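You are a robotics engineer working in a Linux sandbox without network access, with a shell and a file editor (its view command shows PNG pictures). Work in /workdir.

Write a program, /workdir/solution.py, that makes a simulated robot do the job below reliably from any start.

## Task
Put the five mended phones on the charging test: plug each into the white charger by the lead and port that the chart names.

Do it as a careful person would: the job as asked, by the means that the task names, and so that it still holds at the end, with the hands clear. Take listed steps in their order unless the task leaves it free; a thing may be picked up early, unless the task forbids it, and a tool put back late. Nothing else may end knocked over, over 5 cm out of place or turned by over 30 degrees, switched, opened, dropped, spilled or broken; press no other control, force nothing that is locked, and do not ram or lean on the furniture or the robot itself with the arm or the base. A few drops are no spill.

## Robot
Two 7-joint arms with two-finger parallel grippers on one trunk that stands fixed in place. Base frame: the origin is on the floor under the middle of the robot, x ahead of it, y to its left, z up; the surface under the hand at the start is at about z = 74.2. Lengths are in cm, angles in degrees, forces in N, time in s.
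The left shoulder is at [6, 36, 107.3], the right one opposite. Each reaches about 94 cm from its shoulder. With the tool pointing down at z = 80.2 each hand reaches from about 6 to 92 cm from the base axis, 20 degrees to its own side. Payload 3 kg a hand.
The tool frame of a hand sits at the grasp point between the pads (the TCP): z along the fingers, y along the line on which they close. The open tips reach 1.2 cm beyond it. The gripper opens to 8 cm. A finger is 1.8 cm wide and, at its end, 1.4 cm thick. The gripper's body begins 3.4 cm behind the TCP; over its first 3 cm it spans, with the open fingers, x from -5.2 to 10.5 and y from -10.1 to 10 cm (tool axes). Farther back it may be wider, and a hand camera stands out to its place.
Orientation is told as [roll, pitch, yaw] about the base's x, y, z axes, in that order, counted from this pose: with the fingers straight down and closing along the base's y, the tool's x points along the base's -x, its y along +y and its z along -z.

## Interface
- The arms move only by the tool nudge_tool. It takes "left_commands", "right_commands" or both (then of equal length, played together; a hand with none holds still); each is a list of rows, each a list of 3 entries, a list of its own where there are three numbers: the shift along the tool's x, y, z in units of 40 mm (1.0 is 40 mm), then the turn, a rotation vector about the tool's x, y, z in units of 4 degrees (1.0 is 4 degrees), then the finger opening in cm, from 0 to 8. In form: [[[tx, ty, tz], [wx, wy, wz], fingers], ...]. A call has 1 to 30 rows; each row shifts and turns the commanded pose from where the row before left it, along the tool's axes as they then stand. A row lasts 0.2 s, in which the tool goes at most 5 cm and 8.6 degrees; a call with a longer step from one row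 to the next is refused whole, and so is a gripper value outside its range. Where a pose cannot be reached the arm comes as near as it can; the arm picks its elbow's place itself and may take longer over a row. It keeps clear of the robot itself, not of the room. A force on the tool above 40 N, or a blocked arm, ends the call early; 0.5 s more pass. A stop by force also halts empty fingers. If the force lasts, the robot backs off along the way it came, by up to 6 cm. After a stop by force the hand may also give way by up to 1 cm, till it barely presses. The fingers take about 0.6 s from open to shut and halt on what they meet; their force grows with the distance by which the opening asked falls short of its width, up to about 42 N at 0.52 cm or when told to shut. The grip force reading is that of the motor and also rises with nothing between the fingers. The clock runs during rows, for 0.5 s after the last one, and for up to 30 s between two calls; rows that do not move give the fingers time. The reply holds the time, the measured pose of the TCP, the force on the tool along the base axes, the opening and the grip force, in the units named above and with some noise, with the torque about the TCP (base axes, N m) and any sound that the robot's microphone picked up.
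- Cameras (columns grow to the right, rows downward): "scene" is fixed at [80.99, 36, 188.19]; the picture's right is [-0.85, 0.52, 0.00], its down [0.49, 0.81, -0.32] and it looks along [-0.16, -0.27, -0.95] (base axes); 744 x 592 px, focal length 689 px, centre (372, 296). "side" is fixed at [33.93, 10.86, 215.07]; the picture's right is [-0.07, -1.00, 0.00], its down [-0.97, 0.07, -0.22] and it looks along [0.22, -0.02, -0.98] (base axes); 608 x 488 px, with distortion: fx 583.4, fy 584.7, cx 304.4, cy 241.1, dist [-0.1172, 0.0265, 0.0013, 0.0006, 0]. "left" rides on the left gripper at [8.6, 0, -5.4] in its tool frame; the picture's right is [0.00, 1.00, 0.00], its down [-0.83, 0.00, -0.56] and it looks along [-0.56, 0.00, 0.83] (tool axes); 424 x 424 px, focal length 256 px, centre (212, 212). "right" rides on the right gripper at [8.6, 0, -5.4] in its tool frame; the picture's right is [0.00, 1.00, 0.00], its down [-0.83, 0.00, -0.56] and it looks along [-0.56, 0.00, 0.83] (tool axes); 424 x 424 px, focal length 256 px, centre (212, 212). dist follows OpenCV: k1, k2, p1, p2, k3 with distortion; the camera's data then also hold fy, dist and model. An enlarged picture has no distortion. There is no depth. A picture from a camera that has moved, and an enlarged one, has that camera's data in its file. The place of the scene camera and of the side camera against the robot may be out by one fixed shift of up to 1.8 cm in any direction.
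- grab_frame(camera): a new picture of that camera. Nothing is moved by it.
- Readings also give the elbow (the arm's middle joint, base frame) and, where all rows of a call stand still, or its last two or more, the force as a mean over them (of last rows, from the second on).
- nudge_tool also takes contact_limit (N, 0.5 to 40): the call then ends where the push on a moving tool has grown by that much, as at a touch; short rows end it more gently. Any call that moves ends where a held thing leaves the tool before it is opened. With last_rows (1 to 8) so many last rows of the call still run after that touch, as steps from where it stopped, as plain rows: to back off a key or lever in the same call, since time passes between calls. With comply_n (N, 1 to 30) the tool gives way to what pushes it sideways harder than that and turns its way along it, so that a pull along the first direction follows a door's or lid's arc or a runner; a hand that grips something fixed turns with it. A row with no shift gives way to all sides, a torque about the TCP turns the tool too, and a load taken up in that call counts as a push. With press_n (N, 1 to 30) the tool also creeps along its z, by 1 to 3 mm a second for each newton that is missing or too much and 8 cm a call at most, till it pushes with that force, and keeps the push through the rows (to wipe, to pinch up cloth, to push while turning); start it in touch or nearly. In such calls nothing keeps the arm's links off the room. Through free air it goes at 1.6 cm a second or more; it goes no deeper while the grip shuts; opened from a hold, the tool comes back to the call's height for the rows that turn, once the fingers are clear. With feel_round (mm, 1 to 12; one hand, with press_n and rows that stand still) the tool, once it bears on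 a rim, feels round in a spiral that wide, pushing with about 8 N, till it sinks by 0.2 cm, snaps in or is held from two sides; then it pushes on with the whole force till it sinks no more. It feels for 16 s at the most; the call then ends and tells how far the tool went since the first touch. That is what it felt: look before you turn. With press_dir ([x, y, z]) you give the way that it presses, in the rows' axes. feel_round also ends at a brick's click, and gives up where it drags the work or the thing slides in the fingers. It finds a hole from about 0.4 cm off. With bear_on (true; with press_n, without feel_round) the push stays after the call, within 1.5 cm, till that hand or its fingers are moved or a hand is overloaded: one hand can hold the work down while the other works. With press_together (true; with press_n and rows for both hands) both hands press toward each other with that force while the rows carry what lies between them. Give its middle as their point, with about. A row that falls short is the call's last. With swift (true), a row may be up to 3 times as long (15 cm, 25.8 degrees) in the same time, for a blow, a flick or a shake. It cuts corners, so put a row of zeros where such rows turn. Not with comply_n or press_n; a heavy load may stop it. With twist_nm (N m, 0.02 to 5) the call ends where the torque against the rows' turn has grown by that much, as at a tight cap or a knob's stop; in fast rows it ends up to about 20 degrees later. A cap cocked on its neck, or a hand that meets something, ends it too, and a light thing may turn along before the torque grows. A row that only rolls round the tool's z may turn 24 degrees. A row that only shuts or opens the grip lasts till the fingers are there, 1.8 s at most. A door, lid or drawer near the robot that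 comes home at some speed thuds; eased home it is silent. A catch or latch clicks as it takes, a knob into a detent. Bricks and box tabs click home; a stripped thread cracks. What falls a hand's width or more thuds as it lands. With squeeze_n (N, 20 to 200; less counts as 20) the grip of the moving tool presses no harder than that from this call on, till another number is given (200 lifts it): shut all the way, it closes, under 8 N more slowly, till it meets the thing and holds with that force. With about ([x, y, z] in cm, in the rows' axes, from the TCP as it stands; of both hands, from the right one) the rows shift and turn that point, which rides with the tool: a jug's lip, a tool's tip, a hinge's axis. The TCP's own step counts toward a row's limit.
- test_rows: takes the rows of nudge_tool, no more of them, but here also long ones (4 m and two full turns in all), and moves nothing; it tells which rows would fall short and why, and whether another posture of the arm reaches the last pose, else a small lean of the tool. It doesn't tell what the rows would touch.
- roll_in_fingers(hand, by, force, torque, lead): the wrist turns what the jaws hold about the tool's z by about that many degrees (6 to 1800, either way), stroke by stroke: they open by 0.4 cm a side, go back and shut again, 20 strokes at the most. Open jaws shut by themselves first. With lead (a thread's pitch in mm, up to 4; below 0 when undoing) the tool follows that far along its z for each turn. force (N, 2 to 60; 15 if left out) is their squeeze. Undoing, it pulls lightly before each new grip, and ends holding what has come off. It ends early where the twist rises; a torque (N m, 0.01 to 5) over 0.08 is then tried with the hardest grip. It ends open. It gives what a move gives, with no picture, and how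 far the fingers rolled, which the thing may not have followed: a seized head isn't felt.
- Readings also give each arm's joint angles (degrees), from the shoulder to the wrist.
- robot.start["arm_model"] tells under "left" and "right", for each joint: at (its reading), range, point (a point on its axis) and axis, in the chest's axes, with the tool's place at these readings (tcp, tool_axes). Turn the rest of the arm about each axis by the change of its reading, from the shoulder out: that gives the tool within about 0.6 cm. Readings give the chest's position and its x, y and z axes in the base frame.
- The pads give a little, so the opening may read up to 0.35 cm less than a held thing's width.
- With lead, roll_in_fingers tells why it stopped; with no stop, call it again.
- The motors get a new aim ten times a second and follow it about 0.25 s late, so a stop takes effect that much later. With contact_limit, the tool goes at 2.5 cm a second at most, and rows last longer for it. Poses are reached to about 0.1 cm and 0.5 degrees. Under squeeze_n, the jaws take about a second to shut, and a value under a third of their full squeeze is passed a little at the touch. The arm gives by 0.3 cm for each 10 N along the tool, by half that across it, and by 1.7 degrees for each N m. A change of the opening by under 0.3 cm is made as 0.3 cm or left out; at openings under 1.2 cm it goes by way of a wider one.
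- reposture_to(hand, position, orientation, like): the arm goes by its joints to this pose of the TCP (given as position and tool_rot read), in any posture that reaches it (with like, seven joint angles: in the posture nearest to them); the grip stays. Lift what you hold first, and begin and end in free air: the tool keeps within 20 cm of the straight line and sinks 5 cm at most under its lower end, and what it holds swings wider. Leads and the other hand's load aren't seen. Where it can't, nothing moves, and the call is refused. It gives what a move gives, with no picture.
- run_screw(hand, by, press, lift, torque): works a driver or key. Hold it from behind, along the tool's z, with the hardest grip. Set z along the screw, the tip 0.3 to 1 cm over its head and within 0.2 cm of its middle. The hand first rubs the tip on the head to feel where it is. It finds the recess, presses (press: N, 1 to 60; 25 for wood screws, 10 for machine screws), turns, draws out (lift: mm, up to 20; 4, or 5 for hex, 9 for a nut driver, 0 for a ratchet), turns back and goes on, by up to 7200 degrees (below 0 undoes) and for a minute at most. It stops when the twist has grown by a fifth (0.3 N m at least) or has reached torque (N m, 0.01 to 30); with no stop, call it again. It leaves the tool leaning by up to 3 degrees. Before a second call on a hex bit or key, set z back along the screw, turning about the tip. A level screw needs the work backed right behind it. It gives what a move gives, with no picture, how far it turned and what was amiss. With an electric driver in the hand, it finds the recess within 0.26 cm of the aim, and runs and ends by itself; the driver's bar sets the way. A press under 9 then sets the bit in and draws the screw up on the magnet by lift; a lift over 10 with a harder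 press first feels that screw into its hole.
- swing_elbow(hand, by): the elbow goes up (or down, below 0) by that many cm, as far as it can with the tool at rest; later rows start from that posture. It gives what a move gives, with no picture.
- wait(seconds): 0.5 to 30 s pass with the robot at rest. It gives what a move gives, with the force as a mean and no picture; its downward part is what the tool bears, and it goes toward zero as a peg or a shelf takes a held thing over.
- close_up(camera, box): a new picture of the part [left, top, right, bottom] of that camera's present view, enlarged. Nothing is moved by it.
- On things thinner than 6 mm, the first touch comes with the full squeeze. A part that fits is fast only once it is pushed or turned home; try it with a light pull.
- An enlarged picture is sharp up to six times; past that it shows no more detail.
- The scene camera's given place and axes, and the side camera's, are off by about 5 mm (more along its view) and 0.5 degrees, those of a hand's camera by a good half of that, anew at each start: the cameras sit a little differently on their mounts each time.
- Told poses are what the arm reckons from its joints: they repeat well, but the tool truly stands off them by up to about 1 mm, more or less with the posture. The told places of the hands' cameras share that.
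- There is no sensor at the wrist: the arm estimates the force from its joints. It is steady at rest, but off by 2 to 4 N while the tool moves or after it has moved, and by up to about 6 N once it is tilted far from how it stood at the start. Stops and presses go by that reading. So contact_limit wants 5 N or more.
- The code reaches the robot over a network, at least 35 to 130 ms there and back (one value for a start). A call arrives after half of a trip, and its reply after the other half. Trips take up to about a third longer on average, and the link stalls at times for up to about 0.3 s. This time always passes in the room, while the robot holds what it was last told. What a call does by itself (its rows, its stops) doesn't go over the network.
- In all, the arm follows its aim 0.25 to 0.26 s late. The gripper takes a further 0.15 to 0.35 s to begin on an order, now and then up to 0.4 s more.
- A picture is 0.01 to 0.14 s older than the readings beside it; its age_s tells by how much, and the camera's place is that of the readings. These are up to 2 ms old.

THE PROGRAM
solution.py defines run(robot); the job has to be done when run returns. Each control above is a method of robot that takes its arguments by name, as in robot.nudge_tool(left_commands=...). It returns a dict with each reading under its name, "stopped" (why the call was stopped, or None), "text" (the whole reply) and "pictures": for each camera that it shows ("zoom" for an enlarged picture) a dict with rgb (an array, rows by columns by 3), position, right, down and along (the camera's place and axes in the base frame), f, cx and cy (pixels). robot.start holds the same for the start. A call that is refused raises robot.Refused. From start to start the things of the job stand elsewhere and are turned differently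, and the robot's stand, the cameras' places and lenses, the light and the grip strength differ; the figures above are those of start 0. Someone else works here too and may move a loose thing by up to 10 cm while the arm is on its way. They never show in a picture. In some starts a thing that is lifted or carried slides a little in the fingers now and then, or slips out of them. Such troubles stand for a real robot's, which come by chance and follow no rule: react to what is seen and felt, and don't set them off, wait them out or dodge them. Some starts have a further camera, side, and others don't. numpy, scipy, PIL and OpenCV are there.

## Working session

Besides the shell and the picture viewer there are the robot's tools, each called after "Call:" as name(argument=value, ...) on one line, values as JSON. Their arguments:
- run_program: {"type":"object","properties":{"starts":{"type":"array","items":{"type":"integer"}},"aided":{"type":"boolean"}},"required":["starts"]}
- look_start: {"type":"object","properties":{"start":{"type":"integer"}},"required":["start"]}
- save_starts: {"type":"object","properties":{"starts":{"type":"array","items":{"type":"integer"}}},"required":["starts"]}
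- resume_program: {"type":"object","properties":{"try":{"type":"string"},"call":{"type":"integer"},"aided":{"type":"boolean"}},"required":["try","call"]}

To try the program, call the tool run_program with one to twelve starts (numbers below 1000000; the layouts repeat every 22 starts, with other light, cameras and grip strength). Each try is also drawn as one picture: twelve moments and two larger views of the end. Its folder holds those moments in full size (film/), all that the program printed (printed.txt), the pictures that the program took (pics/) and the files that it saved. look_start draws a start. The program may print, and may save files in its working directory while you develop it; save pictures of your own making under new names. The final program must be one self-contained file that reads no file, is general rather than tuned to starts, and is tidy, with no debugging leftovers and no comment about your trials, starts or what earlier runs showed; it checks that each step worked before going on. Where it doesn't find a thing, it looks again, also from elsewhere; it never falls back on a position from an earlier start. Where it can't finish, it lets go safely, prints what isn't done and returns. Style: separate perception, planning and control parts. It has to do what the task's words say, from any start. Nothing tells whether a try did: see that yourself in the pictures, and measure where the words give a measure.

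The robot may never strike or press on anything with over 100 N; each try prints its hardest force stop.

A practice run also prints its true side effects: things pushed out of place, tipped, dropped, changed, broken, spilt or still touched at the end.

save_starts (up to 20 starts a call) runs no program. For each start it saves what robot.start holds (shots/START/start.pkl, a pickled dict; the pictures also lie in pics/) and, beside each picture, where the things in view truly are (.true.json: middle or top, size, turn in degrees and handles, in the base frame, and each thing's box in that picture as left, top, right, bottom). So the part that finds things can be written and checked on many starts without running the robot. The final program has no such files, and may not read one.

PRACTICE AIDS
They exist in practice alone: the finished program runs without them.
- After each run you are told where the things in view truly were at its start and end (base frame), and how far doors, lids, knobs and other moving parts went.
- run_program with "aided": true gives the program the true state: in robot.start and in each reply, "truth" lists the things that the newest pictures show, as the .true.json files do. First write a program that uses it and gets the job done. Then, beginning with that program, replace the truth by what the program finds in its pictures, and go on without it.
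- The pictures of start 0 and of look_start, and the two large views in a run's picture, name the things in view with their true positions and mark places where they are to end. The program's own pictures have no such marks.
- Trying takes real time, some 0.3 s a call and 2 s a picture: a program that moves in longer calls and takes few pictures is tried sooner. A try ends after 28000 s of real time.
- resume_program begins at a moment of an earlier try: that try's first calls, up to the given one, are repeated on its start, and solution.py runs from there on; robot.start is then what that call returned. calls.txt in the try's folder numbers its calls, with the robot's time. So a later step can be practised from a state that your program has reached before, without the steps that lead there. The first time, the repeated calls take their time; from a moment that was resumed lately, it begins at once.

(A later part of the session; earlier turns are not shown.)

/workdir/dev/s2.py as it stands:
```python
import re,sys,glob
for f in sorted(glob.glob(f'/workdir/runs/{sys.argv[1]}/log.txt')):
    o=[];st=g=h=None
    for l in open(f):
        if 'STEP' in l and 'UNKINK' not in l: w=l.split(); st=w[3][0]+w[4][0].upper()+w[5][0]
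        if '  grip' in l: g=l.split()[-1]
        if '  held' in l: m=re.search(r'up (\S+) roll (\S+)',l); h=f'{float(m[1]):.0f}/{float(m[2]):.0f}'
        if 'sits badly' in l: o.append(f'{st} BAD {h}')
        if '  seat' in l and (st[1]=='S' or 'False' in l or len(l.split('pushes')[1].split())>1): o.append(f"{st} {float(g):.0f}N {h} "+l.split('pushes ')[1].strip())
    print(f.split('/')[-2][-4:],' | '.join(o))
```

Call:
run_program(starts=[67,73,75,77,79,68,70,72,74,78,82,83], aided=true)

```text
start 67: the program ran to its end; ended at 1195 s after 599 calls; force stops 0; side effects: none; picture: runs/041_start67/film.png
truly, at the start (base frame, cm): green lead middle [79.9, 29.8, 74.4]; large green plug middle [78.0, 19.5, 74.6], turned -178.0 degrees; oval green plug middle [82.4, 19.6, 74.5], turned -178.0 degrees; red lead middle [66.5, 28.6, 74.4]; large red plug middle [62.8, 18.7, 74.6], turned 172.0 degrees; small red plug middle [67.2, 18.2, 74.5], turned 172.0 degrees; yellow lead middle [57.4, -3.5, 74.3]; large yellow plug middle [58.5, 7.0, 74.5], turned -18.0 degrees; oval yellow plug middle [62.7, 5.6, 74.5], turned -18.0 degrees; white lead middle [55.1, -16.8, 74.3]; large white plug middle [51.1, -7.2, 74.4], turned 10.0 degrees; small white plug middle [55.5, -6.5, 74.4], turned 11.0 degrees; blue lead middle [70.9, -19.0, 74.4]; large blue plug middle [68.2, -8.9, 74.6], turned 3.0 degrees; oval blue plug middle [72.6, -8.7, 74.5], turned 3.0 degrees; main board middle [67.5, -44.3, 75.6], turned -90.0 degrees
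truly, at the end (base frame, cm): green lead middle [68.7, 10.6, 76.5]; large green plug middle [74.7, 2.6, 76.4], turned 90.0 degrees; oval green plug middle [80.4, 14.1, 80.0], turned -90.0 degrees; red lead middle [69.1, 2.3, 75.9]; large red plug middle [74.7, -4.6, 76.4], turned -90.0 degrees; small red plug middle [80.4, 6.6, 80.1], turned -90.0 degrees; yellow lead middle [68.4, 0.4, 76.4]; large yellow plug middle [74.7, 6.2, 76.4], turned -91.0 degrees; oval yellow plug middle [80.4, -1.0, 80.0], turned -90.0 degrees; white lead middle [68.8, -11.0, 76.3]; large white plug middle [74.7, -8.2, 76.4], turned -90.0 degrees; small white plug middle [80.4, -8.7, 80.0], turned -90.0 degrees; blue lead middle [68.7, -10.2, 76.3]; large blue plug middle [74.7, -1.0, 76.4], turned -89.0 degrees; oval blue plug middle [80.4, -16.3, 80.0], turned -90.0 degrees
Trying again: a move was stopped: stopped in row 7 (right hand): the held thing left the tool; the commanded pose is now the measured one
All five phones are plugged in as the chart says.

start 73: the program ran to its end; ended at 959 s after 503 calls; force stops 0; side effects: none; picture: runs/041_start73/film.png
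truly, at the start (base frame, cm): green lead middle [72.0, 29.2, 74.4]; large green plug middle [70.0, 18.9, 74.6], turned -179.0 degrees; oval green plug middle [74.4, 19.0, 74.5], turned -179.0 degrees; red lead middle [45.2, 17.4, 74.2]; large red plug middle [47.0, 7.1, 74.4], turned -158.0 degrees; small red plug middle [51.1, 8.8, 74.3], turned -158.0 degrees; yellow lead middle [59.9, -12.7, 74.4]; large yellow plug middle [60.9, -1.9, 74.6], turned -33.0 degrees; oval yellow plug middle [64.6, -4.4, 74.5], turned -33.0 degrees; white lead middle [56.3, -23.0, 74.4]; large white plug middle [51.7, -13.6, 74.4], turned 14.0 degrees; small white plug middle [56.0, -12.6, 74.5], turned 14.0 degrees; blue lead middle [64.5, -22.9, 74.4]; large blue plug middle [63.0, -12.5, 74.6], turned -4.0 degrees; oval blue plug middle [67.4, -12.8, 74.5], turned -4.0 degrees; main board middle [62.5, -44.3, 75.6], turned -90.0 degrees
truly, at the end (base frame, cm): green lead middle [63.5, 10.2, 76.3]; large green plug middle [69.8, 2.6, 76.4], turned -90.0 degrees; oval green plug middle [75.4, 14.2, 80.0], turned -90.0 degrees; red lead middle [63.5, 2.9, 76.2]; large red plug middle [69.7, -4.6, 76.4], turned -90.0 degrees; small red plug middle [75.4, 6.6, 80.0], turned -90.0 degrees; yellow lead middle [64.0, -0.7, 76.2]; large yellow plug middle [69.7, 6.2, 76.4], turned -90.0 degrees; oval yellow plug middle [75.5, -1.0, 80.0], turned -90.0 degrees; white lead middle [63.4, -9.9, 76.2]; large white plug middle [69.7, -8.2, 76.4], turned -91.0 degrees; small white plug middle [75.4, -8.6, 80.0], turned -90.0 degrees; blue lead middle [63.8, -10.2, 76.3]; large blue plug middle [69.7, -1.0, 76.4], turned -90.0 degrees; oval blue plug middle [75.4, -16.2, 80.0], turned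 -90.0 degrees
All five phones are plugged in as the chart says.

start 75: the program ran to its end; ended at 1013 s after 522 calls; force stops 0; side effects: none; picture: runs/041_start75/film.png
truly, at the start (base frame, cm): green lead middle [60.9, 25.5, 74.4]; large green plug middle [62.6, 15.1, 74.6], turned -159.0 degrees; oval green plug middle [66.7, 16.8, 74.5], turned -159.0 degrees; red lead middle [51.5, 25.4, 74.4]; large red plug middle [49.8, 15.0, 74.6], turned -177.0 degrees; small red plug middle [54.2, 15.3, 74.5], turned -177.0 degrees; yellow lead middle [51.8, -15.7, 74.4]; large yellow plug middle [48.2, -5.9, 74.4], turned -20.0 degrees; oval yellow plug middle [52.3, -7.4, 74.5], turned -20.0 degrees; white lead middle [46.4, -24.0, 74.2]; large white plug middle [45.4, -13.6, 74.4], turned -6.0 degrees; small white plug middle [49.7, -14.2, 74.5], turned -6.0 degrees; blue lead middle [66.9, -32.3, 74.4]; large blue plug middle [64.4, -22.2, 74.6], turned 2.0 degrees; oval blue plug middle [68.8, -22.1, 74.5], turned 2.0 degrees; mended phone middle [77.5, -16.2, 80.0], turned -90.0 degrees
truly, at the end (base frame, cm): green lead middle [58.6, 10.4, 76.3]; large green plug middle [64.7, 2.6, 76.4], turned -90.0 degrees; oval green plug middle [70.4, 14.2, 80.0], turned -90.0 degrees; red lead middle [58.4, 2.7, 76.2]; large red plug middle [64.7, -4.6, 76.4], turned -90.0 degrees; small red plug middle [70.3, 6.7, 80.0], turned -90.0 degrees; yellow lead middle [59.1, -0.6, 76.2]; large yellow plug middle [64.7, 6.2, 76.4], turned -91.0 degrees; oval yellow plug middle [70.4, -1.1, 80.0], turned -90.0 degrees; white lead middle [58.4, -9.5, 76.4]; large white plug middle [64.7, -8.2, 76.4], turned -90.0 degrees; small white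 plug middle [70.4, -8.7, 80.1], turned -90.0 degrees; blue lead middle [58.8, -10.3, 76.4]; large blue plug middle [64.7, -1.0, 76.4], turned -90.0 degrees; oval blue plug middle [70.4, -16.3, 80.0], turned -90.0 degrees
All five phones are plugged in as the chart says.

start 77: the program ran to its end; ended at 2321 s after 1168 calls; force stops 0; side effects: none; picture: runs/041_start77/film.png
truly, at the start (base frame, cm): green lead middle [64.7, 26.8, 74.4]; large green plug middle [63.2, 16.4, 74.6], turned -176.0 degrees; oval green plug middle [67.5, 16.7, 74.5], turned -176.0 degrees; red lead middle [50.8, 20.3, 74.2]; large red plug middle [47.6, 10.3, 74.4], turned 175.0 degrees; small red plug middle [52.0, 10.0, 74.3], turned 175.0 degrees; yellow lead middle [62.3, -0.7, 74.4]; large yellow plug middle [60.1, 9.6, 74.6], turned 0.0 degrees; oval yellow plug middle [64.5, 9.5, 74.5], turned 0.0 degrees; white lead middle [54.2, -21.8, 74.3]; large white plug middle [54.2, -11.4, 74.6], turned -12.0 degrees; small white plug middle [58.5, -12.4, 74.5], turned -12.0 degrees; blue lead middle [77.3, -28.0, 74.4]; large blue plug middle [70.3, -20.2, 74.6], turned 30.0 degrees; oval blue plug middle [74.1, -18.1, 74.5], turned 30.0 degrees; mended phone middle [82.5, 14.2, 80.0], turned -90.0 degrees
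truly, at the end (base frame, cm): green lead middle [63.4, 10.0, 76.4]; large green plug middle [69.8, 2.6, 76.4], turned -90.0 degrees; oval green plug middle [75.4, 14.2, 80.0], turned -90.0 degrees; red lead middle [63.0, 3.0, 76.5]; large red plug middle [69.7, -4.6, 76.4], turned -90.0 degrees; small red plug middle [74.7, 6.7, 79.0], turned -91.0 degrees; yellow lead middle [63.2, 1.7, 76.3]; large yellow plug middle [69.8, 6.2, 76.4], turned -90.0 degrees; oval yellow plug middle [75.4, -1.0, 80.0], turned -90.0 degrees; white lead middle [63.5, -10.7, 76.7]; large white plug middle [69.7, -8.2, 76.4], turned -90.0 degrees; small white plug middle [75.4, -8.6, 80.1], turned -90.0 degrees; blue lead middle [65.9, -8.8, 77.2]; large blue plug middle [69.7, -1.0, 76.4], turned -90.0 degrees; oval blue plug middle [75.4, -16.2, 80.0], turned 90.0 degrees
Trying again: the plug does not go in
Trying again: the plug sits badly in the fingers
Trying again: the fingers do not hold the lead properly: 0.58 cm
Not done: the plugs were not all seen to be home.

start 79: the program ran to its end; ended at 1270 s after 665 calls; force stops 0; side effects: none; picture: runs/041_start79/film.png
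truly, at the start (base frame, cm): green lead middle [70.3, 23.6, 74.4]; large green plug middle [65.3, 14.4, 74.6], turned 164.0 degrees; oval green plug middle [69.6, 13.2, 74.5], turned 164.0 degrees; red lead middle [57.6, 22.9, 74.4]; large red plug middle [52.1, 14.0, 74.4], turned 161.0 degrees; small red plug middle [56.3, 12.6, 74.5], turned 161.0 degrees; yellow lead middle [59.9, -15.6, 74.4]; large yellow plug middle [54.2, -6.6, 74.6], turned 11.0 degrees; oval yellow plug middle [58.5, -5.8, 74.5], turned 11.0 degrees; white lead middle [53.6, -22.2, 74.3]; large white plug middle [51.2, -12.0, 74.4], turned 1.0 degrees; small white plug middle [55.5, -12.0, 74.5], turned 2.0 degrees; blue lead middle [74.4, -27.6, 74.4]; large blue plug middle [67.7, -19.5, 74.6], turned 27.0 degrees; oval blue plug middle [71.7, -17.5, 74.5], turned 27.0 degrees; mended phone middle [82.5, 14.2, 80.0], turned -90.0 degrees
truly, at the end (base frame, cm): green lead middle [63.3, 9.5, 76.5]; large green plug middle [69.7, 2.6, 76.4], turned -90.0 degrees; oval green plug middle [75.5, 14.2, 80.0], turned -90.0 degrees; red lead middle [63.4, 2.9, 76.4]; large red plug middle [69.7, -4.6, 76.4], turned -90.0 degrees; small red plug middle [75.4, 6.7, 80.0], turned -90.0 degrees; yellow lead middle [64.0, -1.0, 76.2]; large yellow plug middle [69.7, 6.2, 76.4], turned -90.0 degrees; oval yellow plug middle [75.4, -1.0, 80.0], turned -90.0 degrees; white lead middle [63.3, -9.1, 76.3]; large white plug middle [69.7, -8.2, 76.4], turned -90.0 degrees; small white plug middle [75.4, -8.6, 80.1], turned -90.0 degrees; blue lead middle [65.0, -10.2, 77.3]; large blue plug middle [69.7, -1.0, 76.4], turned 90.0 degrees; oval blue plug middle [75.4, -16.1, 80.0], turned 90.0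 degrees
Trying again: something lies under the fingers
Trying again: something lies under the fingers
Trying again: something lies under the fingers
All five phones are plugged in as the chart says.

start 68: the program ran to its end; ended at 1180 s after 576 calls; force stops 0; side effects: none; picture: runs/041_start68/film.png
truly, at the start (base frame, cm): green lead middle [58.5, 34.4, 74.4]; large green plug middle [58.2, 23.9, 74.6], turned -170.0 degrees; oval green plug middle [62.5, 24.7, 74.5], turned -170.0 degrees; red lead middle [47.1, 22.9, 74.2]; large red plug middle [46.5, 12.5, 74.4], turned -171.0 degrees; small red plug middle [50.9, 13.2, 74.3], turned -171.0 degrees; yellow lead middle [62.0, 0.5, 74.4]; large yellow plug middle [59.8, 10.8, 74.6], turned 0.0 degrees; oval yellow plug middle [64.2, 10.7, 74.5], turned 0.0 degrees; white lead middle [51.7, -11.2, 74.3]; large white plug middle [48.9, -1.2, 74.4], turned 3.0 degrees; small white plug middle [53.2, -1.0, 74.3], turned 4.0 degrees; blue lead middle [62.0, -14.1, 74.5]; large blue plug middle [58.6, -4.2, 74.6], turned 7.0 degrees; oval blue plug middle [63.0, -3.7, 74.6], turned 7.0 degrees; mended phone middle [82.5, 24.2, 80.0], turned -90.0 degrees
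truly, at the end (base frame, cm): green lead middle [63.4, 19.6, 76.2]; large green plug middle [69.7, 12.6, 76.4], turned -90.0 degrees; oval green plug middle [75.4, 24.1, 80.0], turned -90.0 degrees; red lead middle [64.5, 10.2, 77.1]; large red plug middle [69.8, 5.4, 76.4], turned -90.0 degrees; small red plug middle [75.4, 16.5, 80.0], turned -90.0 degrees; yellow lead middle [63.4, 10.6, 76.4]; large yellow plug middle [69.7, 16.2, 76.4], turned -90.0 degrees; oval yellow plug middle [75.4, 8.9, 80.0], turned -90.0 degrees; white lead middle [64.0, -1.3, 76.4]; large white plug middle [69.7, 1.8, 76.4], turned -90.0 degrees; small white plug middle [75.4, 1.4, 80.1], turned -90.0 degrees; blue lead middle [63.7, -0.2, 76.5]; large blue plug middle [69.8, 9.0, 76.4], turned -90.0 degrees; oval blue plug middle [75.4, -6.2, 80.0], turned -90.0 degrees
All five phones are plugged in as the chart says.

start 70: the program ran to its end; ended at 936 s after 466 calls; force stops 0; side effects: none; picture: runs/041_start70/film.png
truly, at the start (base frame, cm): green lead middle [58.0, 35.3, 74.4]; large green plug middle [52.6, 26.3, 74.6], turned 161.0 degrees; oval green plug middle [56.7, 24.9, 74.5], turned 161.0 degrees; red lead middle [47.9, 37.7, 74.4]; large red plug middle [43.9, 28.0, 74.6], turned 170.0 degrees; small red plug middle [48.3, 27.4, 74.5], turned 170.0 degrees; yellow lead middle [49.5, 9.4, 74.4]; large yellow plug middle [49.5, 18.4, 74.6], turned -13.0 degrees; oval yellow plug middle [53.7, 17.4, 74.5], turned -13.0 degrees; white lead middle [39.0, -13.0, 74.2]; large white plug middle [41.7, -2.9, 74.4], turned -27.0 degrees; small white plug middle [45.6, -4.9, 74.5], turned -27.0 degrees; blue lead middle [54.0, -5.9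, 74.4]; large blue plug middle [48.7, 3.1, 74.6], turned 19.0 degrees; oval blue plug middle [52.9, 4.5, 74.6], turned 18.0 degrees; mended phone middle [72.5, -6.2, 80.0], turned -90.0 degrees
truly, at the end (base frame, cm): green lead middle [53.5, 20.3, 76.3]; large green plug middle [59.8, 12.6, 76.4], turned -90.0 degrees; oval green plug middle [65.4, 24.2, 80.0], turned -90.0 degrees; red lead middle [53.4, 12.8, 76.4]; large red plug middle [59.8, 5.4, 76.4], turned -90.0 degrees; small red plug middle [65.4, 16.6, 80.0], turned -90.0 degrees; yellow lead middle [53.8, 12.0, 76.6]; large yellow plug middle [59.8, 16.2, 76.4], turned -90.0 degrees; oval yellow plug middle [65.5, 8.9, 80.0], turned -90.0 degrees; white lead middle [53.5, -0.3, 76.3]; large white plug middle [59.7, 1.8, 76.4], turned -90.0 degrees; small white plug middle [65.4, 1.3, 80.1], turned -90.0 degrees; blue lead middle [53.7, -0.1, 76.5]; large blue plug middle [59.8, 9.0, 76.4], turned -90.0 degrees; oval blue plug middle [65.5, -6.3, 80.0], turned -90.0 degrees
All five phones are plugged in as the chart says.

start 72: the program ran to its end; ended at 1337 s after 621 calls; force stops 0; side effects: none; picture: runs/041_start72/film.png
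truly, at the start (base frame, cm): green lead middle [78.2, 34.2, 74.4]; large green plug middle [74.0, 24.6, 74.6], turned 169.0 degrees; oval green plug middle [78.4, 23.8, 74.5], turned 169.0 degrees; red lead middle [69.9, 26.6, 74.4]; large red plug middle [63.1, 18.7, 74.6], turned 152.0 degrees; small red plug middle [67.0, 16.7, 74.5], turned 152.0 degrees; yellow lead middle [63.8, -4.4, 74.5]; large yellow plug middle [59.2, 4.5, 74.6], turned -6.0 degrees; oval yellow plug middle [63.5, 4.0, 74.5], turned -6.0 degrees; white lead middle [58.0, -20.3, 74.3]; large white plug middle [58.5, -9.9, 74.5], turned -15.0 degrees; small white plug middle [62.7, -11.1, 74.5], turned -15.0 degrees; blue lead middle [73.6, -14.3, 74.4]; large blue plug middle [68.3, -5.2, 74.6], turned 18.0 degrees; oval blue plug middle [72.5, -3.9, 74.5], turned 18.0 degrees; main board middle [67.5, -39.3, 75.6], turned -90.0 degrees
truly, at the end (base frame, cm): green lead middle [69.7, 15.4, 76.7]; large green plug middle [74.8, 7.6, 76.4], turned 90.0 degrees; oval green plug middle [80.5, 19.1, 80.0], turned 90.0 degrees; red lead middle [68.4, 7.6, 76.3]; large red plug middle [74.7, 0.4, 76.4], turned -90.0 degrees; small red plug middle [80.4, 11.5, 80.0], turned -90.0 degrees; yellow lead middle [70.3, 3.2, 76.8]; large yellow plug middle [74.8, 11.2, 76.4], turned -90.0 degrees; oval yellow plug middle [80.4, 3.9, 80.0], turned -90.0 degrees; white lead middle [69.0, -6.0, 76.1]; large white plug middle [74.7, -3.2, 76.4], turned -91.0 degrees; small white plug middle [80.4, -3.6, 80.1], turned -90.0 degrees; blue lead middle [70.3, -4.3, 77.6]; large blue plug middle [74.7, 4.0, 76.4], turned -90.0 degrees; oval blue plug middle [80.4, -11.2, 80.0], turned -90.0 degrees
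Trying again: the plug sits badly in the fingers
Trying again: the fingers do not hold the lead properly: 0.0 cm
All five phones are plugged in as the chart says.

start 74: the program ran to its end; ended at 1061 s after 528 calls; force stops 0; side effects: none; picture: runs/041_start74/film.png
truly, at the start (base frame, cm): green lead middle [75.0, 41.0, 74.4]; large green plug middle [70.0, 31.8, 74.6], turned 164.0 degrees; oval green plug middle [74.2, 30.6, 74.5], turned 164.0 degrees; red lead middle [52.7, 38.5, 74.3]; large red plug middle [51.5, 28.1, 74.4], turned -174.0 degrees; small red plug middle [55.9, 28.6, 74.5], turned -174.0 degrees; yellow lead middle [59.9, 4.9, 74.5]; large yellow plug middle [58.8, 11.9, 74.6], turned 16.0 degrees; oval yellow plug middle [63.0, 13.1, 74.5], turned 16.0 degrees; white lead middle [61.2, -9.3, 74.4]; large white plug middle [53.9, -1.8, 74.6], turned 31.0 degrees; small white plug middle [57.7, 0.5, 74.5], turned 32.0 degrees; blue lead middle [59.7, -14.1, 74.6]; large blue plug middle [63.9, -4.5, 74.6], turned -37.0 degrees; oval blue plug middle [68.0, -7.5, 74.6], turned -39.0 degrees; mended phone middle [82.5, 29.2, 80.0], turned -90.0 degrees
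truly, at the end (base frame, cm): green lead middle [63.6, 25.4, 76.5]; large green plug middle [69.8, 17.6, 76.4], turned -90.0 degrees; oval green plug middle [75.4, 29.3, 80.0], turned -90.0 degrees; red lead middle [63.5, 17.7, 76.1]; large red plug middle [69.7, 10.4, 76.4], turned -91.0 degrees; small red plug middle [75.4, 21.7, 80.0], turned -90.0 degrees; yellow lead middle [64.3, 19.9, 76.6]; large yellow plug middle [69.7, 21.2, 76.4], turned -90.0 degrees; oval yellow plug middle [75.4, 14.0, 80.0], turned -91.0 degrees; white lead middle [63.8, 4.1, 76.4]; large white plug middle [69.8, 6.8, 76.4], turned -90.0 degrees; small white plug middle [75.4, 6.4, 80.1], turned -90.0 degrees; blue lead middle [63.7, 4.9, 76.5]; large blue plug middle [69.8, 14.0, 76.4], turned -90.0 degrees; oval blue plug middle [75.4, -1.2, 80.0], turned -90.0 degrees
All five phones are plugged in as the chart says.

start 78: the program ran to its end; ended at 1229 s after 585 calls; force stops 0; side effects: none; picture: runs/041_start78/film.png
truly, at the start (base frame, cm): green lead middle [68.6, 28.9, 74.4]; large green plug middle [67.8, 18.5, 74.6], turned -172.0 degrees; oval green plug middle [72.2, 19.1, 74.5], turned -172.0 degrees; red lead middle [43.3, 12.2, 74.2]; large red plug middle [41.6, 1.8, 74.4], turned -177.0 degrees; small red plug middle [46.0, 2.1, 74.3], turned -177.0 degrees; yellow lead middle [57.4, 2.9, 74.4]; large yellow plug middle [58.0, 13.4, 74.6], turned -16.0 degrees; oval yellow plug middle [62.3, 12.1, 74.5], turned -16.0 degrees; white lead middle [60.1, -30.3, 74.4]; large white plug middle [53.7, -22.1, 74.6], turned 26.0 degrees; small white plug middle [57.7, -20.2, 74.5], turned 26.0 degrees; blue lead middle [67.9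, -27.9, 74.4]; large blue plug middle [64.2, -18.1, 74.6], turned 8.0 degrees; oval blue plug middle [68.6, -17.5, 74.5], turned 8.0 degrees; main board middle [57.5, -44.3, 75.6], turned -90.0 degrees
truly, at the end (base frame, cm): green lead middle [58.5, 10.2, 76.2]; large green plug middle [64.7, 2.6, 76.4], turned -90.0 degrees; oval green plug middle [70.4, 14.2, 80.0], turned -90.0 degrees; red lead middle [58.4, 2.8, 76.3]; large red plug middle [64.7, -4.6, 76.4], turned -90.0 degrees; small red plug middle [70.4, 6.6, 80.0], turned -90.0 degrees; yellow lead middle [58.4, 0.4, 76.2]; large yellow plug middle [64.7, 6.2, 76.4], turned -90.0 degrees; oval yellow plug middle [70.4, -1.0, 80.0], turned -90.0 degrees; white lead middle [58.6, -10.8, 76.6]; large white plug middle [64.7, -8.2, 76.4], turned -90.0 degrees; small white plug middle [70.4, -8.6, 80.1], turned -90.0 degrees; blue lead middle [60.1, -10.3, 76.7]; large blue plug middle [64.7, -1.0, 76.4], turned 91.0 degrees; oval blue plug middle [70.4, -16.2, 80.0], turned 90.0 degrees
All five phones are plugged in as the chart says.

start 82: the program ran to its end; ended at 1121 s after 572 calls; force stops 0; side effects: none; picture: runs/041_start82/film.png
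truly, at the start (base frame, cm): green lead middle [70.0, 37.2, 74.4]; large green plug middle [64.6, 28.2, 74.6], turned 161.0 degrees; oval green plug middle [68.8, 26.8, 74.5], turned 161.0 degrees; red lead middle [48.4, 34.7, 74.2]; large red plug middle [48.2, 24.3, 74.4], turned -169.0 degrees; small red plug middle [52.5, 25.1, 74.3], turned -169.0 degrees; yellow lead middle [53.4, 15.2, 74.3]; large yellow plug middle [56.7, 25.2, 74.6], turned -30.0 degrees; oval yellow plug middle [60.5, 23.0, 74.5], turned -30.0 degrees; white lead middle [63.9, 0.4, 74.5]; large white plug middle [63.7, 9.8, 74.6], turned 7.0 degrees; small white plug middle [68.1, 10.3, 74.5], turned 7.0 degrees; blue lead middle [62.8, -11.0, 74.4]; large blue plug middle [66.3, -1.2, 74.6], turned -32.0 degrees; oval blue plug middle [70.0, -3.5, 74.5], turned -32.0 degrees; main board middle [62.5, -29.3, 75.6], turned -90.0 degrees
truly, at the end (base frame, cm): green lead middle [63.5, 25.2, 76.2]; large green plug middle [69.8, 17.6, 76.4], turned -90.0 degrees; oval green plug middle [75.4, 29.2, 80.0], turned -90.0 degrees; red lead middle [63.4, 17.9, 76.4]; large red plug middle [69.7, 10.4, 76.4], turned -90.0 degrees; small red plug middle [75.4, 21.6, 80.0], turned -90.0 degrees; yellow lead middle [63.3, 16.0, 76.2]; large yellow plug middle [69.7, 21.2, 76.4], turned -90.0 degrees; oval yellow plug middle [75.4, 13.9, 80.0], turned -90.0 degrees; white lead middle [63.2, 7.1, 76.6]; large white plug middle [69.8, 6.8, 76.4], turned -90.0 degrees; small white plug middle [75.4, 6.5, 80.1], turned -90.0 degrees; blue lead middle [63.9, 4.9, 76.6]; large blue plug middle [69.7, 14.0, 76.4], turned -90.0 degrees; oval blue plug middle [75.4, -1.2, 80.0], turned -90.0 degrees
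All five phones are plugged in as the chart says.

start 83: the program ran to its end; ended at 943 s after 471 calls; force stops 0; side effects: none; picture: runs/041_start83/film.png
truly, at the start (base frame, cm): green lead middle [66.0, 38.5, 74.5]; large green plug middle [68.4, 28.2, 74.6], turned -154.0 degrees; oval green plug middle [72.3, 30.2, 74.5], turned -154.0 degrees; red lead middle [63.4, 37.7, 74.6]; large red plug middle [57.1, 29.3, 74.4], turned 155.0 degrees; small red plug middle [61.0, 27.6, 74.6], turned 153.0 degrees; yellow lead middle [68.6, 4.4, 74.4]; large yellow plug middle [64.5, 14.1, 74.6], turned 11.0 degrees; oval yellow plug middle [68.9, 14.9, 74.5], turned 11.0 degrees; white lead middle [64.1, -14.5, 74.5]; large white plug middle [63.4, -3.8, 74.6], turned -8.0 degrees; small white plug middle [67.5, -4.9, 74.6], turned -8.0 degrees; blue lead middle [66.4, -8.4, 74.5]; large blue plug middle [65.4, 2.1, 74.6], turned -7.0 degrees; oval blue plug middle [69.7, 1.5, 74.6], turned -6.0 degrees; main board middle [67.5, -29.3, 75.6], turned -90.0 degrees
truly, at the end (base frame, cm): green lead middle [59.5, 29.2, 74.6]; large green plug middle [69.2, 31.4, 74.6], turned -93.0 degrees; oval green plug middle [68.4, 33.1, 74.5], turned -77.0 degrees; red lead middle [60.5, 16.3, 74.8]; large red plug middle [74.7, 10.4, 76.4], turned -90.0 degrees; small red plug middle [61.0, 29.2, 74.8], turned -51.0 degrees; yellow lead middle [59.7, 18.9, 74.6]; large yellow plug middle [74.8, 21.2, 76.4], turned -90.0 degrees; oval yellow plug middle [52.7, 5.5, 74.3], turned 168.0 degrees; white lead middle [59.5, 11.1, 74.9]; large white plug middle [74.8, 6.8, 76.4], turned -90.0 degrees; small white plug middle [44.7, 5.6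, 74.3], turned 122.0 degrees; blue lead middle [62.8, 14.1, 74.9]; large blue plug middle [74.7, 14.0, 76.3], turned 90.0 degrees; oval blue plug middle [58.3, 2.7, 74.4], turned -15.0 degrees
Trying again: a move was stopped: stopped in row 6 (left hand): the held thing left the tool; the commanded pose is now the measured one
Trying again: the fingers do not hold the lead properly: 2.18 cm
Trying again: something lies under the fingers
Trying again: something lies under the fingers
Trying again: something lies under the fingers
Trying again: something lies under the fingers
Stopped: dev abort
Not done: the large plug of the lead for phone 1 from the left.
Not done: the small plug of the lead for phone 1 from the left.
Not done: the small plug of the lead for phone 2 from the left.
Not done: the small plug of the lead for phone 3 from the left.
Not done: the small plug of the lead for phone 4 from the left.
Not done: the small plug of the lead for phone 5 from the left.
```

```bash
cd /workdir && rm -rf runs/041_*/pics; cp -r src src_041; tail -qn1 runs/041_*/log.txt | tr '\n' ';'; echo; python dev/s2.py '041_*'; dev/lg.sh 041_start77 | grep -v "SCENE" | awk '$1>=330' | cut -c1-180 | head -90
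```

```text
[599 1195s] END real 985 cpu 115 elbow 16.0;[576 1180s] END real 972 cpu 115 elbow 25.5;[466 936s] END real 758 cpu 80 elbow 23.4;[621 1337s] END real 1062 cpu 123 elbow 17.8;[503 959s] END real 810 cpu 95 elbow 18.3;[528 1061s] END real 902 cpu 102 elbow 23.0;[522 1012s] END real 844 cpu 97 elbow 15.6;[1168 2320s] END real 1637 cpu 178 elbow 18.0;[585 1228s] END real 1022 cpu 116 elbow 16.9;[665 1270s] END real 1041 cpu 140 elbow 18.4;[572 1121s] END real 929 cpu 101 elbow 22.4;[471 943s] END real 856 cpu 144 elbow 21.3;
rt67 yLr 22N 2/0 1.39 0.84s~ | wLr 22N -1/0 2.26 1.34s | wSr 22N 0/0 0.98s | gSl 22N 0/0 0.30~ 0.29~ | ySl 22N 0/0 1.01s | rSl 22N 0/0 0.88s | bSr 22N -0/0 1.89 1.23s
343   gap d035 yellow large (-0.17,0.99) true [70.55,6.2,76.4] port [70.41,6.34,76.36]
345   gap d036 green large (-0.07,0.99) true [70.55,2.6,76.4] port [70.49,2.54,76.51]
347   gap d037 blue large (-0.16,0.98) true [70.55,-1,76.4] port [70.43,-1.06,76.43]
349   gap d038 red large (-0.18,0.99) true [70.45,-4.6,76.4] port [70.41,-4.67,76.43]
351   gap d039 white large (-0.09,0.95) true [70.45,-8.2,76.4] port [70.45,-8.04,76.37]
351 STEP green small left cost 0 at [14.93,20.22] pth -15 0 50  
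356   sink 0.08
366   held d042 [-0.09,-0.08] up -0.5 roll -2 score 0.96 true [0.01,-0.08] up 0
373   home 1.49s [74.68,14.12,81.19]
389 STEP blue small right cost 4.4 at [32.84,-13.09] pth -15 0 -130  
407   held d047 [0.03,0.07] up 2.5 roll 2 score 0.97 true [0.3,-0.01] up 4
417   home 1.47 [75.08,-16,80.59]
419 STEP STICKS False
427   held d051 [0.1,0.38] up -4.5 roll -3 score 0.84 true [-1.06,-0.18] up 31
435   home 1.49 [74.98,-16.05,80.47]
437 STEP STICKS False
445   held d055 [0.11,0.41] up -4.5 roll -3 score 0.8 true [-1.02,-0.14] up 31
454   home 1.49 [74.98,-16.04,80.46]
456 STEP STICKS False
457 TROUBLE the plug does not go in
480 STEP blue small right cost 19 at [31.68,-12.77] pth -15 0 -137  
483   aim d059 err [0.77,-1.1] -91 z 74.7 tilt 86
486   sink 0.08
487 STEP UNKINK ([36.3,3.3],-168,18.7)
507 STEP red small right cost 18 at [31.04,12.13] pth -15 0 120  
512   sink 0.12
522   held d063 [0.04,-0.04] up 2 roll 0 score 0.96 true [0.06,-0.04] up 0
529   home 1.47 [75.07,6.92,81.03]
531 STEP STICKS False
539   held d067 [-0.11,-0.13] up 0 roll 0 score 0.72 true [-1.08,0] up 17
539 TROUBLE the plug sits badly in the fingers
561 STEP white small right cost 0 at [20.93,-20.5] pth -15 0 -76  
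577   held d071 [0.02,0.05] up -0.5 roll 2 score 0.98 true [0.12,-0.03] up 0
584   home 1.51 [74.55,-8.52,80.7]
586   port d073 [76.23,-8.68,79.79] sight [0,-0.27,-0.22] score 0.6
590   home -0.18~ 0.69 1.50 [74.53,-8.5,80.57]
590 STEP STICKS True
595   gap d074 white small (0.43,0.94) true [75.73,-8.73,79.8] port [76.23,-8.41,80.01]
595 PUSH_HOME white small
614 STEP blue small right cost 7 at [35.6,-2.96] pth -15 0 172  
616   aim d076 err [-0.14,0.2] 3 z 74.6 tilt 90
629   held d078 [0.2,0.35] up -1.5 roll -10 score 0.87 true [0.28,0.15] up 0
648   seat False off [-1.14,0.12,-0.06] pushes 1.70 1.73 1.72 1.69 1.66
648 TROUBLE the fingers do not hold the lead properly: 0.58 cm
653    . r {contact_limit: 8.0} [41.14,-4.11,75.96] [0.2,-14.6,174.8] F [-0.2,0.2,1.3] 0.58 [contact; ]
670 STEP blue small right cost 22 at [35.18,-3.42] pth -15 0 153  
685   held d083 [0.05,0.12] up -1.5 roll -2 score 0.99 true [0.18,0.08] up -2
696   home 1.50s [74.42,-16.08,81.03]
712 STEP red small right cost 13.7 cord 2 at [29.2,9.65] pth 0 0 112 goal ([30.6,5.5],130) 
717   sink 0.07
738 STEP red small right cost 3 at [33.47,8.8] pth -15 0 127  
755   held d091 [0.05,-0.02] up 3 roll 0 score 0.97 true [-0.02,-0.01] up 2
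762   home 1.50 [75.08,6.73,80.77]
764   port d093 [76.14,6.39,79.33] sight [0,-0.41,-0.66] score 0.6
768   home 0.02~ 0.53 1.49 [75.05,6.74,80.76]
768 STEP STICKS True
776   gap d094 red small (0.45,0.92) true [75.72,6.6,79.8] port [76.14,6.8,79.99]
776 PUSH_HOME red small
795 STEP yellow small left cost 0 at [29.11,-10.22] pth -15 0 -109  
810   held d098 [0.05,0.12] up -0.5 roll -2 score 0.99 true [0.23,0.14] up 0
816   home 1.50s [74.34,-1.08,81.01]
821   gap d100 green small (0.1,0.92) true [76.12,14.2,80] port [76.2,14.13,80.06]
823   gap d101 red small (0.43,0.9) true [75.73,6.71,79.8] port [76.14,6.8,79.99]
823 PUSH_HOME red small
831   gap d102 yellow small (0.12,0.94) true [76.12,-1,80] port [76.19,-1.07,80.03]
836   gap d103 white small None true [69.93,-6.64,77.2] port [76.23,-8.41,80.01]
838   gap d104 white small None true [69.93,-6.64,77.2] port [76.23,-8.41,80.01]
840   gap d105 white small None true [69.93,-6.64,77.2] port [76.23,-8.41,80.01]
842   gap d106 white small None true [69.93,-6.64,77.2] port [76.23,-8.41,80.01]
844   gap d107 white small None true [69.93,-6.64,77.2] port [76.23,-8.41,80.01]
846   gap d108 blue small (0.12,0.95) true [76.12,-16.2,80] port [76.23,-16.04,79.97]
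897 STEP white small left cost 55.17 cord 3 at [12.13,-11.97] pth 0 0 36 goal ([28.1,-6.8],-135) 
925 STEP white small left cost 15 at [32.92,-12.98] pth -15 0 -124  
940   held d117 [0.06,0.01] up -1 roll 0 score 0.91 true [0.16,0.03] up -1
946   home 1.47s [74.36,-8.76,81.13]
951   gap d119 green small (0.1,0.93) true [76.12,14.2,80] port [76.2,14.13,80.06]
953   gap d120 red small (0.49,0.91) true [75.73,6.61,79.8] port [76.14,6.8,79.99]
953 PUSH_HOME red small
961   gap d121 yellow small (0.12,0.95) true [76.12,-1,80] port [76.19,-1.07,80.03]
966   gap d122 white small (0.11,0.93) true [76.12,-8.6,80.1] port [76.23,-8.67,80.09]
968   gap d123 blue small (0.12,0.96) true [76.12,-16.2,80] port [76.23,-16.04,79.97]
973   gap d124 green small (0.1,0.93) true [76.12,14.2,80] port [76.2,14.13,80.06]
975   gap d125 red small (0.66,0.96) true [75.43,6.71,79] port [76.14,6.8,79.99]
975 PUSH_HOME red small
983   gap d126 yellow small (0.12,0.95) true [76.12,-1,80] port [76.19,-1.07,80.03]
988   gap d127 white small (0.09,0.92) true [76.12,-8.6,80.1] port [76.23,-8.67,80.09]
990   gap d128 blue small (0.1,0.95) true [76.12,-16.2,80] port [76.23,-16.04,79.97]
995   gap d129 green small (0.1,0.92) true [76.12,14.2,80] port [76.2,14.13,80.06]
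997   gap d130 red small (0.68,0.96) true [75.43,6.71,79] port [76.14,6.8,79.99]
997 PUSH_HOME red smallTraceback (most recent call last):
  File "/workdir/dev/s2.py", line 5, in <module>
    if 'STEP' in l and 'UNKINK' not in l: w=l.split(); st=w[3][0]+w[4][0].upper()+w[5][0]
                                                                                  ~^^^
IndexError: list index out of range
```

```bash
cd /workdir && sed -i "s/if 'STEP' in l and 'UNKINK' not in l/if 'STEP' in l and 'UNKINK' not in l and 'STICKS' not in l/" dev/s2.py && python dev/s2.py '041_*'; grep -E "^\[(39[0-9]|4[01][0-9]|5[12][0-9]|57[0-9]|58[0-9]|75[0-9]|76[0-9]) " runs/041_start77/log.txt | grep -v "SCENE\|STEP" | cut -c1-170 | sed -E 's/ [0-9]+s\]//; s/, /,/g'
```

```text
rt67 yLr 22N 2/0 1.39 0.84s~ | wLr 22N -1/0 2.26 1.34s | wSr 22N 0/0 0.98s | gSl 22N 0/0 0.30~ 0.29~ | ySl 22N 0/0 1.01s | rSl 22N 0/0 0.88s | bSr 22N -0/0 1.89 1.23s
rt68 wLr 26N 4/0 1.65 1.61 | wSl 26N 0/0 1.16s | bSl 26N -0/-2 1.45s | ySl 26N -0/0 1.17s | gSl 26N 0/2 1.08s | rSl 26N 2/2 1.34s
rt70 gSl 40N -2/0 1.19s | wSl 40N 4/0 1.45 0.89s~ | rSr 40N -2/0 1.28s | ySl 40N 0/-2 1.22s | bSl 40N 0/-2 1.68 1.25s
rt72 wLr 43N -0/7 1.65 1.29s | gLl BAD -2/-26 | gSl 43N -1/-2 1.26s | wSr 43N 0/-3 1.33s | bSr 43N -0/-2 2.07 1.46s | ySl 43N -0/2 1.30s | rSl 42N -0/0 1.26s
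rt73 bLr 27N -1/2 1.66 1.22s | bSr 27N -0/0 1.23s | wSr 27N 0/0 1.04s | rSr 27N -4/0 1.39s | gSl 27N -0/0 1.16s | ySl 27N -0/0 1.08s
rt74 wSl 26N 2/0 1.36s | gSl 26N 1/2 1.12s | bSl 26N 2/2 1.37s | rSl 26N 0/0 1.23s | ySl 26N -1/2 1.22s
rt75 gSr 38N -1/0 1.46s | bSr 38N 0/0 1.16s | rSr 38N -1/-2 1.22s | wSl 38N -0/2 1.68 1.48 | wSl 38N 3/0 1.55 0.96s | ySl 38N 0/2 1.08s
rt77 wLr 30N 0/7 1.57 1.46 | gLl 30N 0/0 2.17 2.17 1.26s | gSl 31N -0/-2 1.19s | bSr 30N 2/2 0.67~ 0.67~ | bSr 30N -4/-3 0.58~ 0.58~ | bSr 30N -4/-3 0.62 0.62~ | rSr 31N 2/0 1.65 0.68~ | rSr BAD 0/0 | wSr 31N -0/2 1.44 1.22 | bSr 31N -2/-10 1.70 1.73 1.72 1.69 1.66 | bSr 31N -2/-2 1.95 1.31s | rSr 31N 3/0 1.70 0.66~ | ySl 31N -0/-2 1.37s | wSl 31N -1/0 1.41s
rt78 wLr 26N 2/0 2.08 1.19s | gSr 26N 0/-2 1.23s | bSr 26N 2/0 1.81 1.11s | wSl 26N 0/0 1.06s | rSr 26N -2/0 1.28s | ySl 27N 0/-2 0.99s
rt79 gLl 26N 0/-2 1.63 1.12s | gSl 26N 1/2 1.11s | bSr 26N -0/0 1.13s | wSl 26N -0/2 1.38s | rSr 26N 0/-2 1.72 1.69 1.12s | ySl 26N 1/2 1.71 1.32s
rt82 gLl 33N -8/0 2.17 2.17 1.26s | gSl 32N 2/-2 1.38s | rSl 32N -0/0 1.34s | bSl 33N 3/-2 1.76 1.84 1.75 1.43 1.06s | wSl 33N 1/0 1.90 1.92 1.90 1.34s | ySl 33N -0/2 1.30s
rt83 
[393   aim d045 err [-0.21,0.15] 1 z 74.4 tilt 89
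[397   grip 1.09 30.4
[406   port d046 [76.13,-16.04,79.97] moved [0.2,-0.0,-0.08] score 0.99
[407   held d047 [0.03,0.07] up 2.5 roll 2.0 score 0.97 true [0.3,-0.01] up 4
[409   port d048 [76.13,-16.04,79.98] sight [0.0,0.0,0.01] score 0.98
[416   seat True off [0.53,-0.01,-0.59] pushes 0.67~ 0.67~
[417   home 1.47 [75.08,-16.0,80.59]
[419   port d049 [76.13,-16.03,80.0] sight [-0.0,0.01,0.02] score 0.99
[512   sink 0.12
[513   grip 1.09 31.1
[521   port d062 [76.14,6.76,79.98] moved [0.3,0.17,-0.07] score 0.98
[522   held d063 [0.04,-0.04] up 2.0 roll 0.0 score 0.96 true [0.06,-0.04] up 0
[524   port d064 [76.14,6.75,79.99] sight [0.0,-0.01,0.01] score 0.99
[528   seat True off [0.52,0.14,-0.13] pushes 1.65 0.68~
[529   home 1.47 [75.07,6.92,81.03]
[576   port d070 [76.23,-8.46,80.0] moved [0.35,0.07,-0.05] score 0.99
[577   held d071 [0.02,0.05] up -0.5 roll 2.0 score 0.98 true [0.12,-0.03] up 0
[579   port d072 [76.23,-8.41,80.01] sight [-0.0,0.05,0.01] score 0.99
[583   seat True off [-0.02,-0.08,-0.37] pushes 1.44 1.22
[584   home 1.51 [74.55,-8.52,80.7]
[586   port d073 [76.23,-8.68,79.79] sight [0.0,-0.27,-0.22] score 0.6
[752   port d089 [76.14,6.79,79.98] moved [0.3,0.2,-0.07] score 0.99
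[754   port d090 [76.14,6.77,79.97] moved [0.3,0.18,-0.08] score 0.99
[755   held d091 [0.05,-0.02] up 3.0 roll 0.0 score 0.97 true [-0.02,-0.01] up 2
[757   port d092 [76.14,6.8,79.99] sight [-0.0,0.03,0.02] score 0.99
[761   seat True off [0.54,-0.08,-0.38] pushes 1.70 0.66~
[762   home 1.50 [75.08,6.73,80.77]
[764   port d093 [76.14,6.39,79.33] sight [0.0,-0.41,-0.66] score 0.6
[768   home 0.02~ 0.53 1.49 [75.05,6.74,80.76]
```

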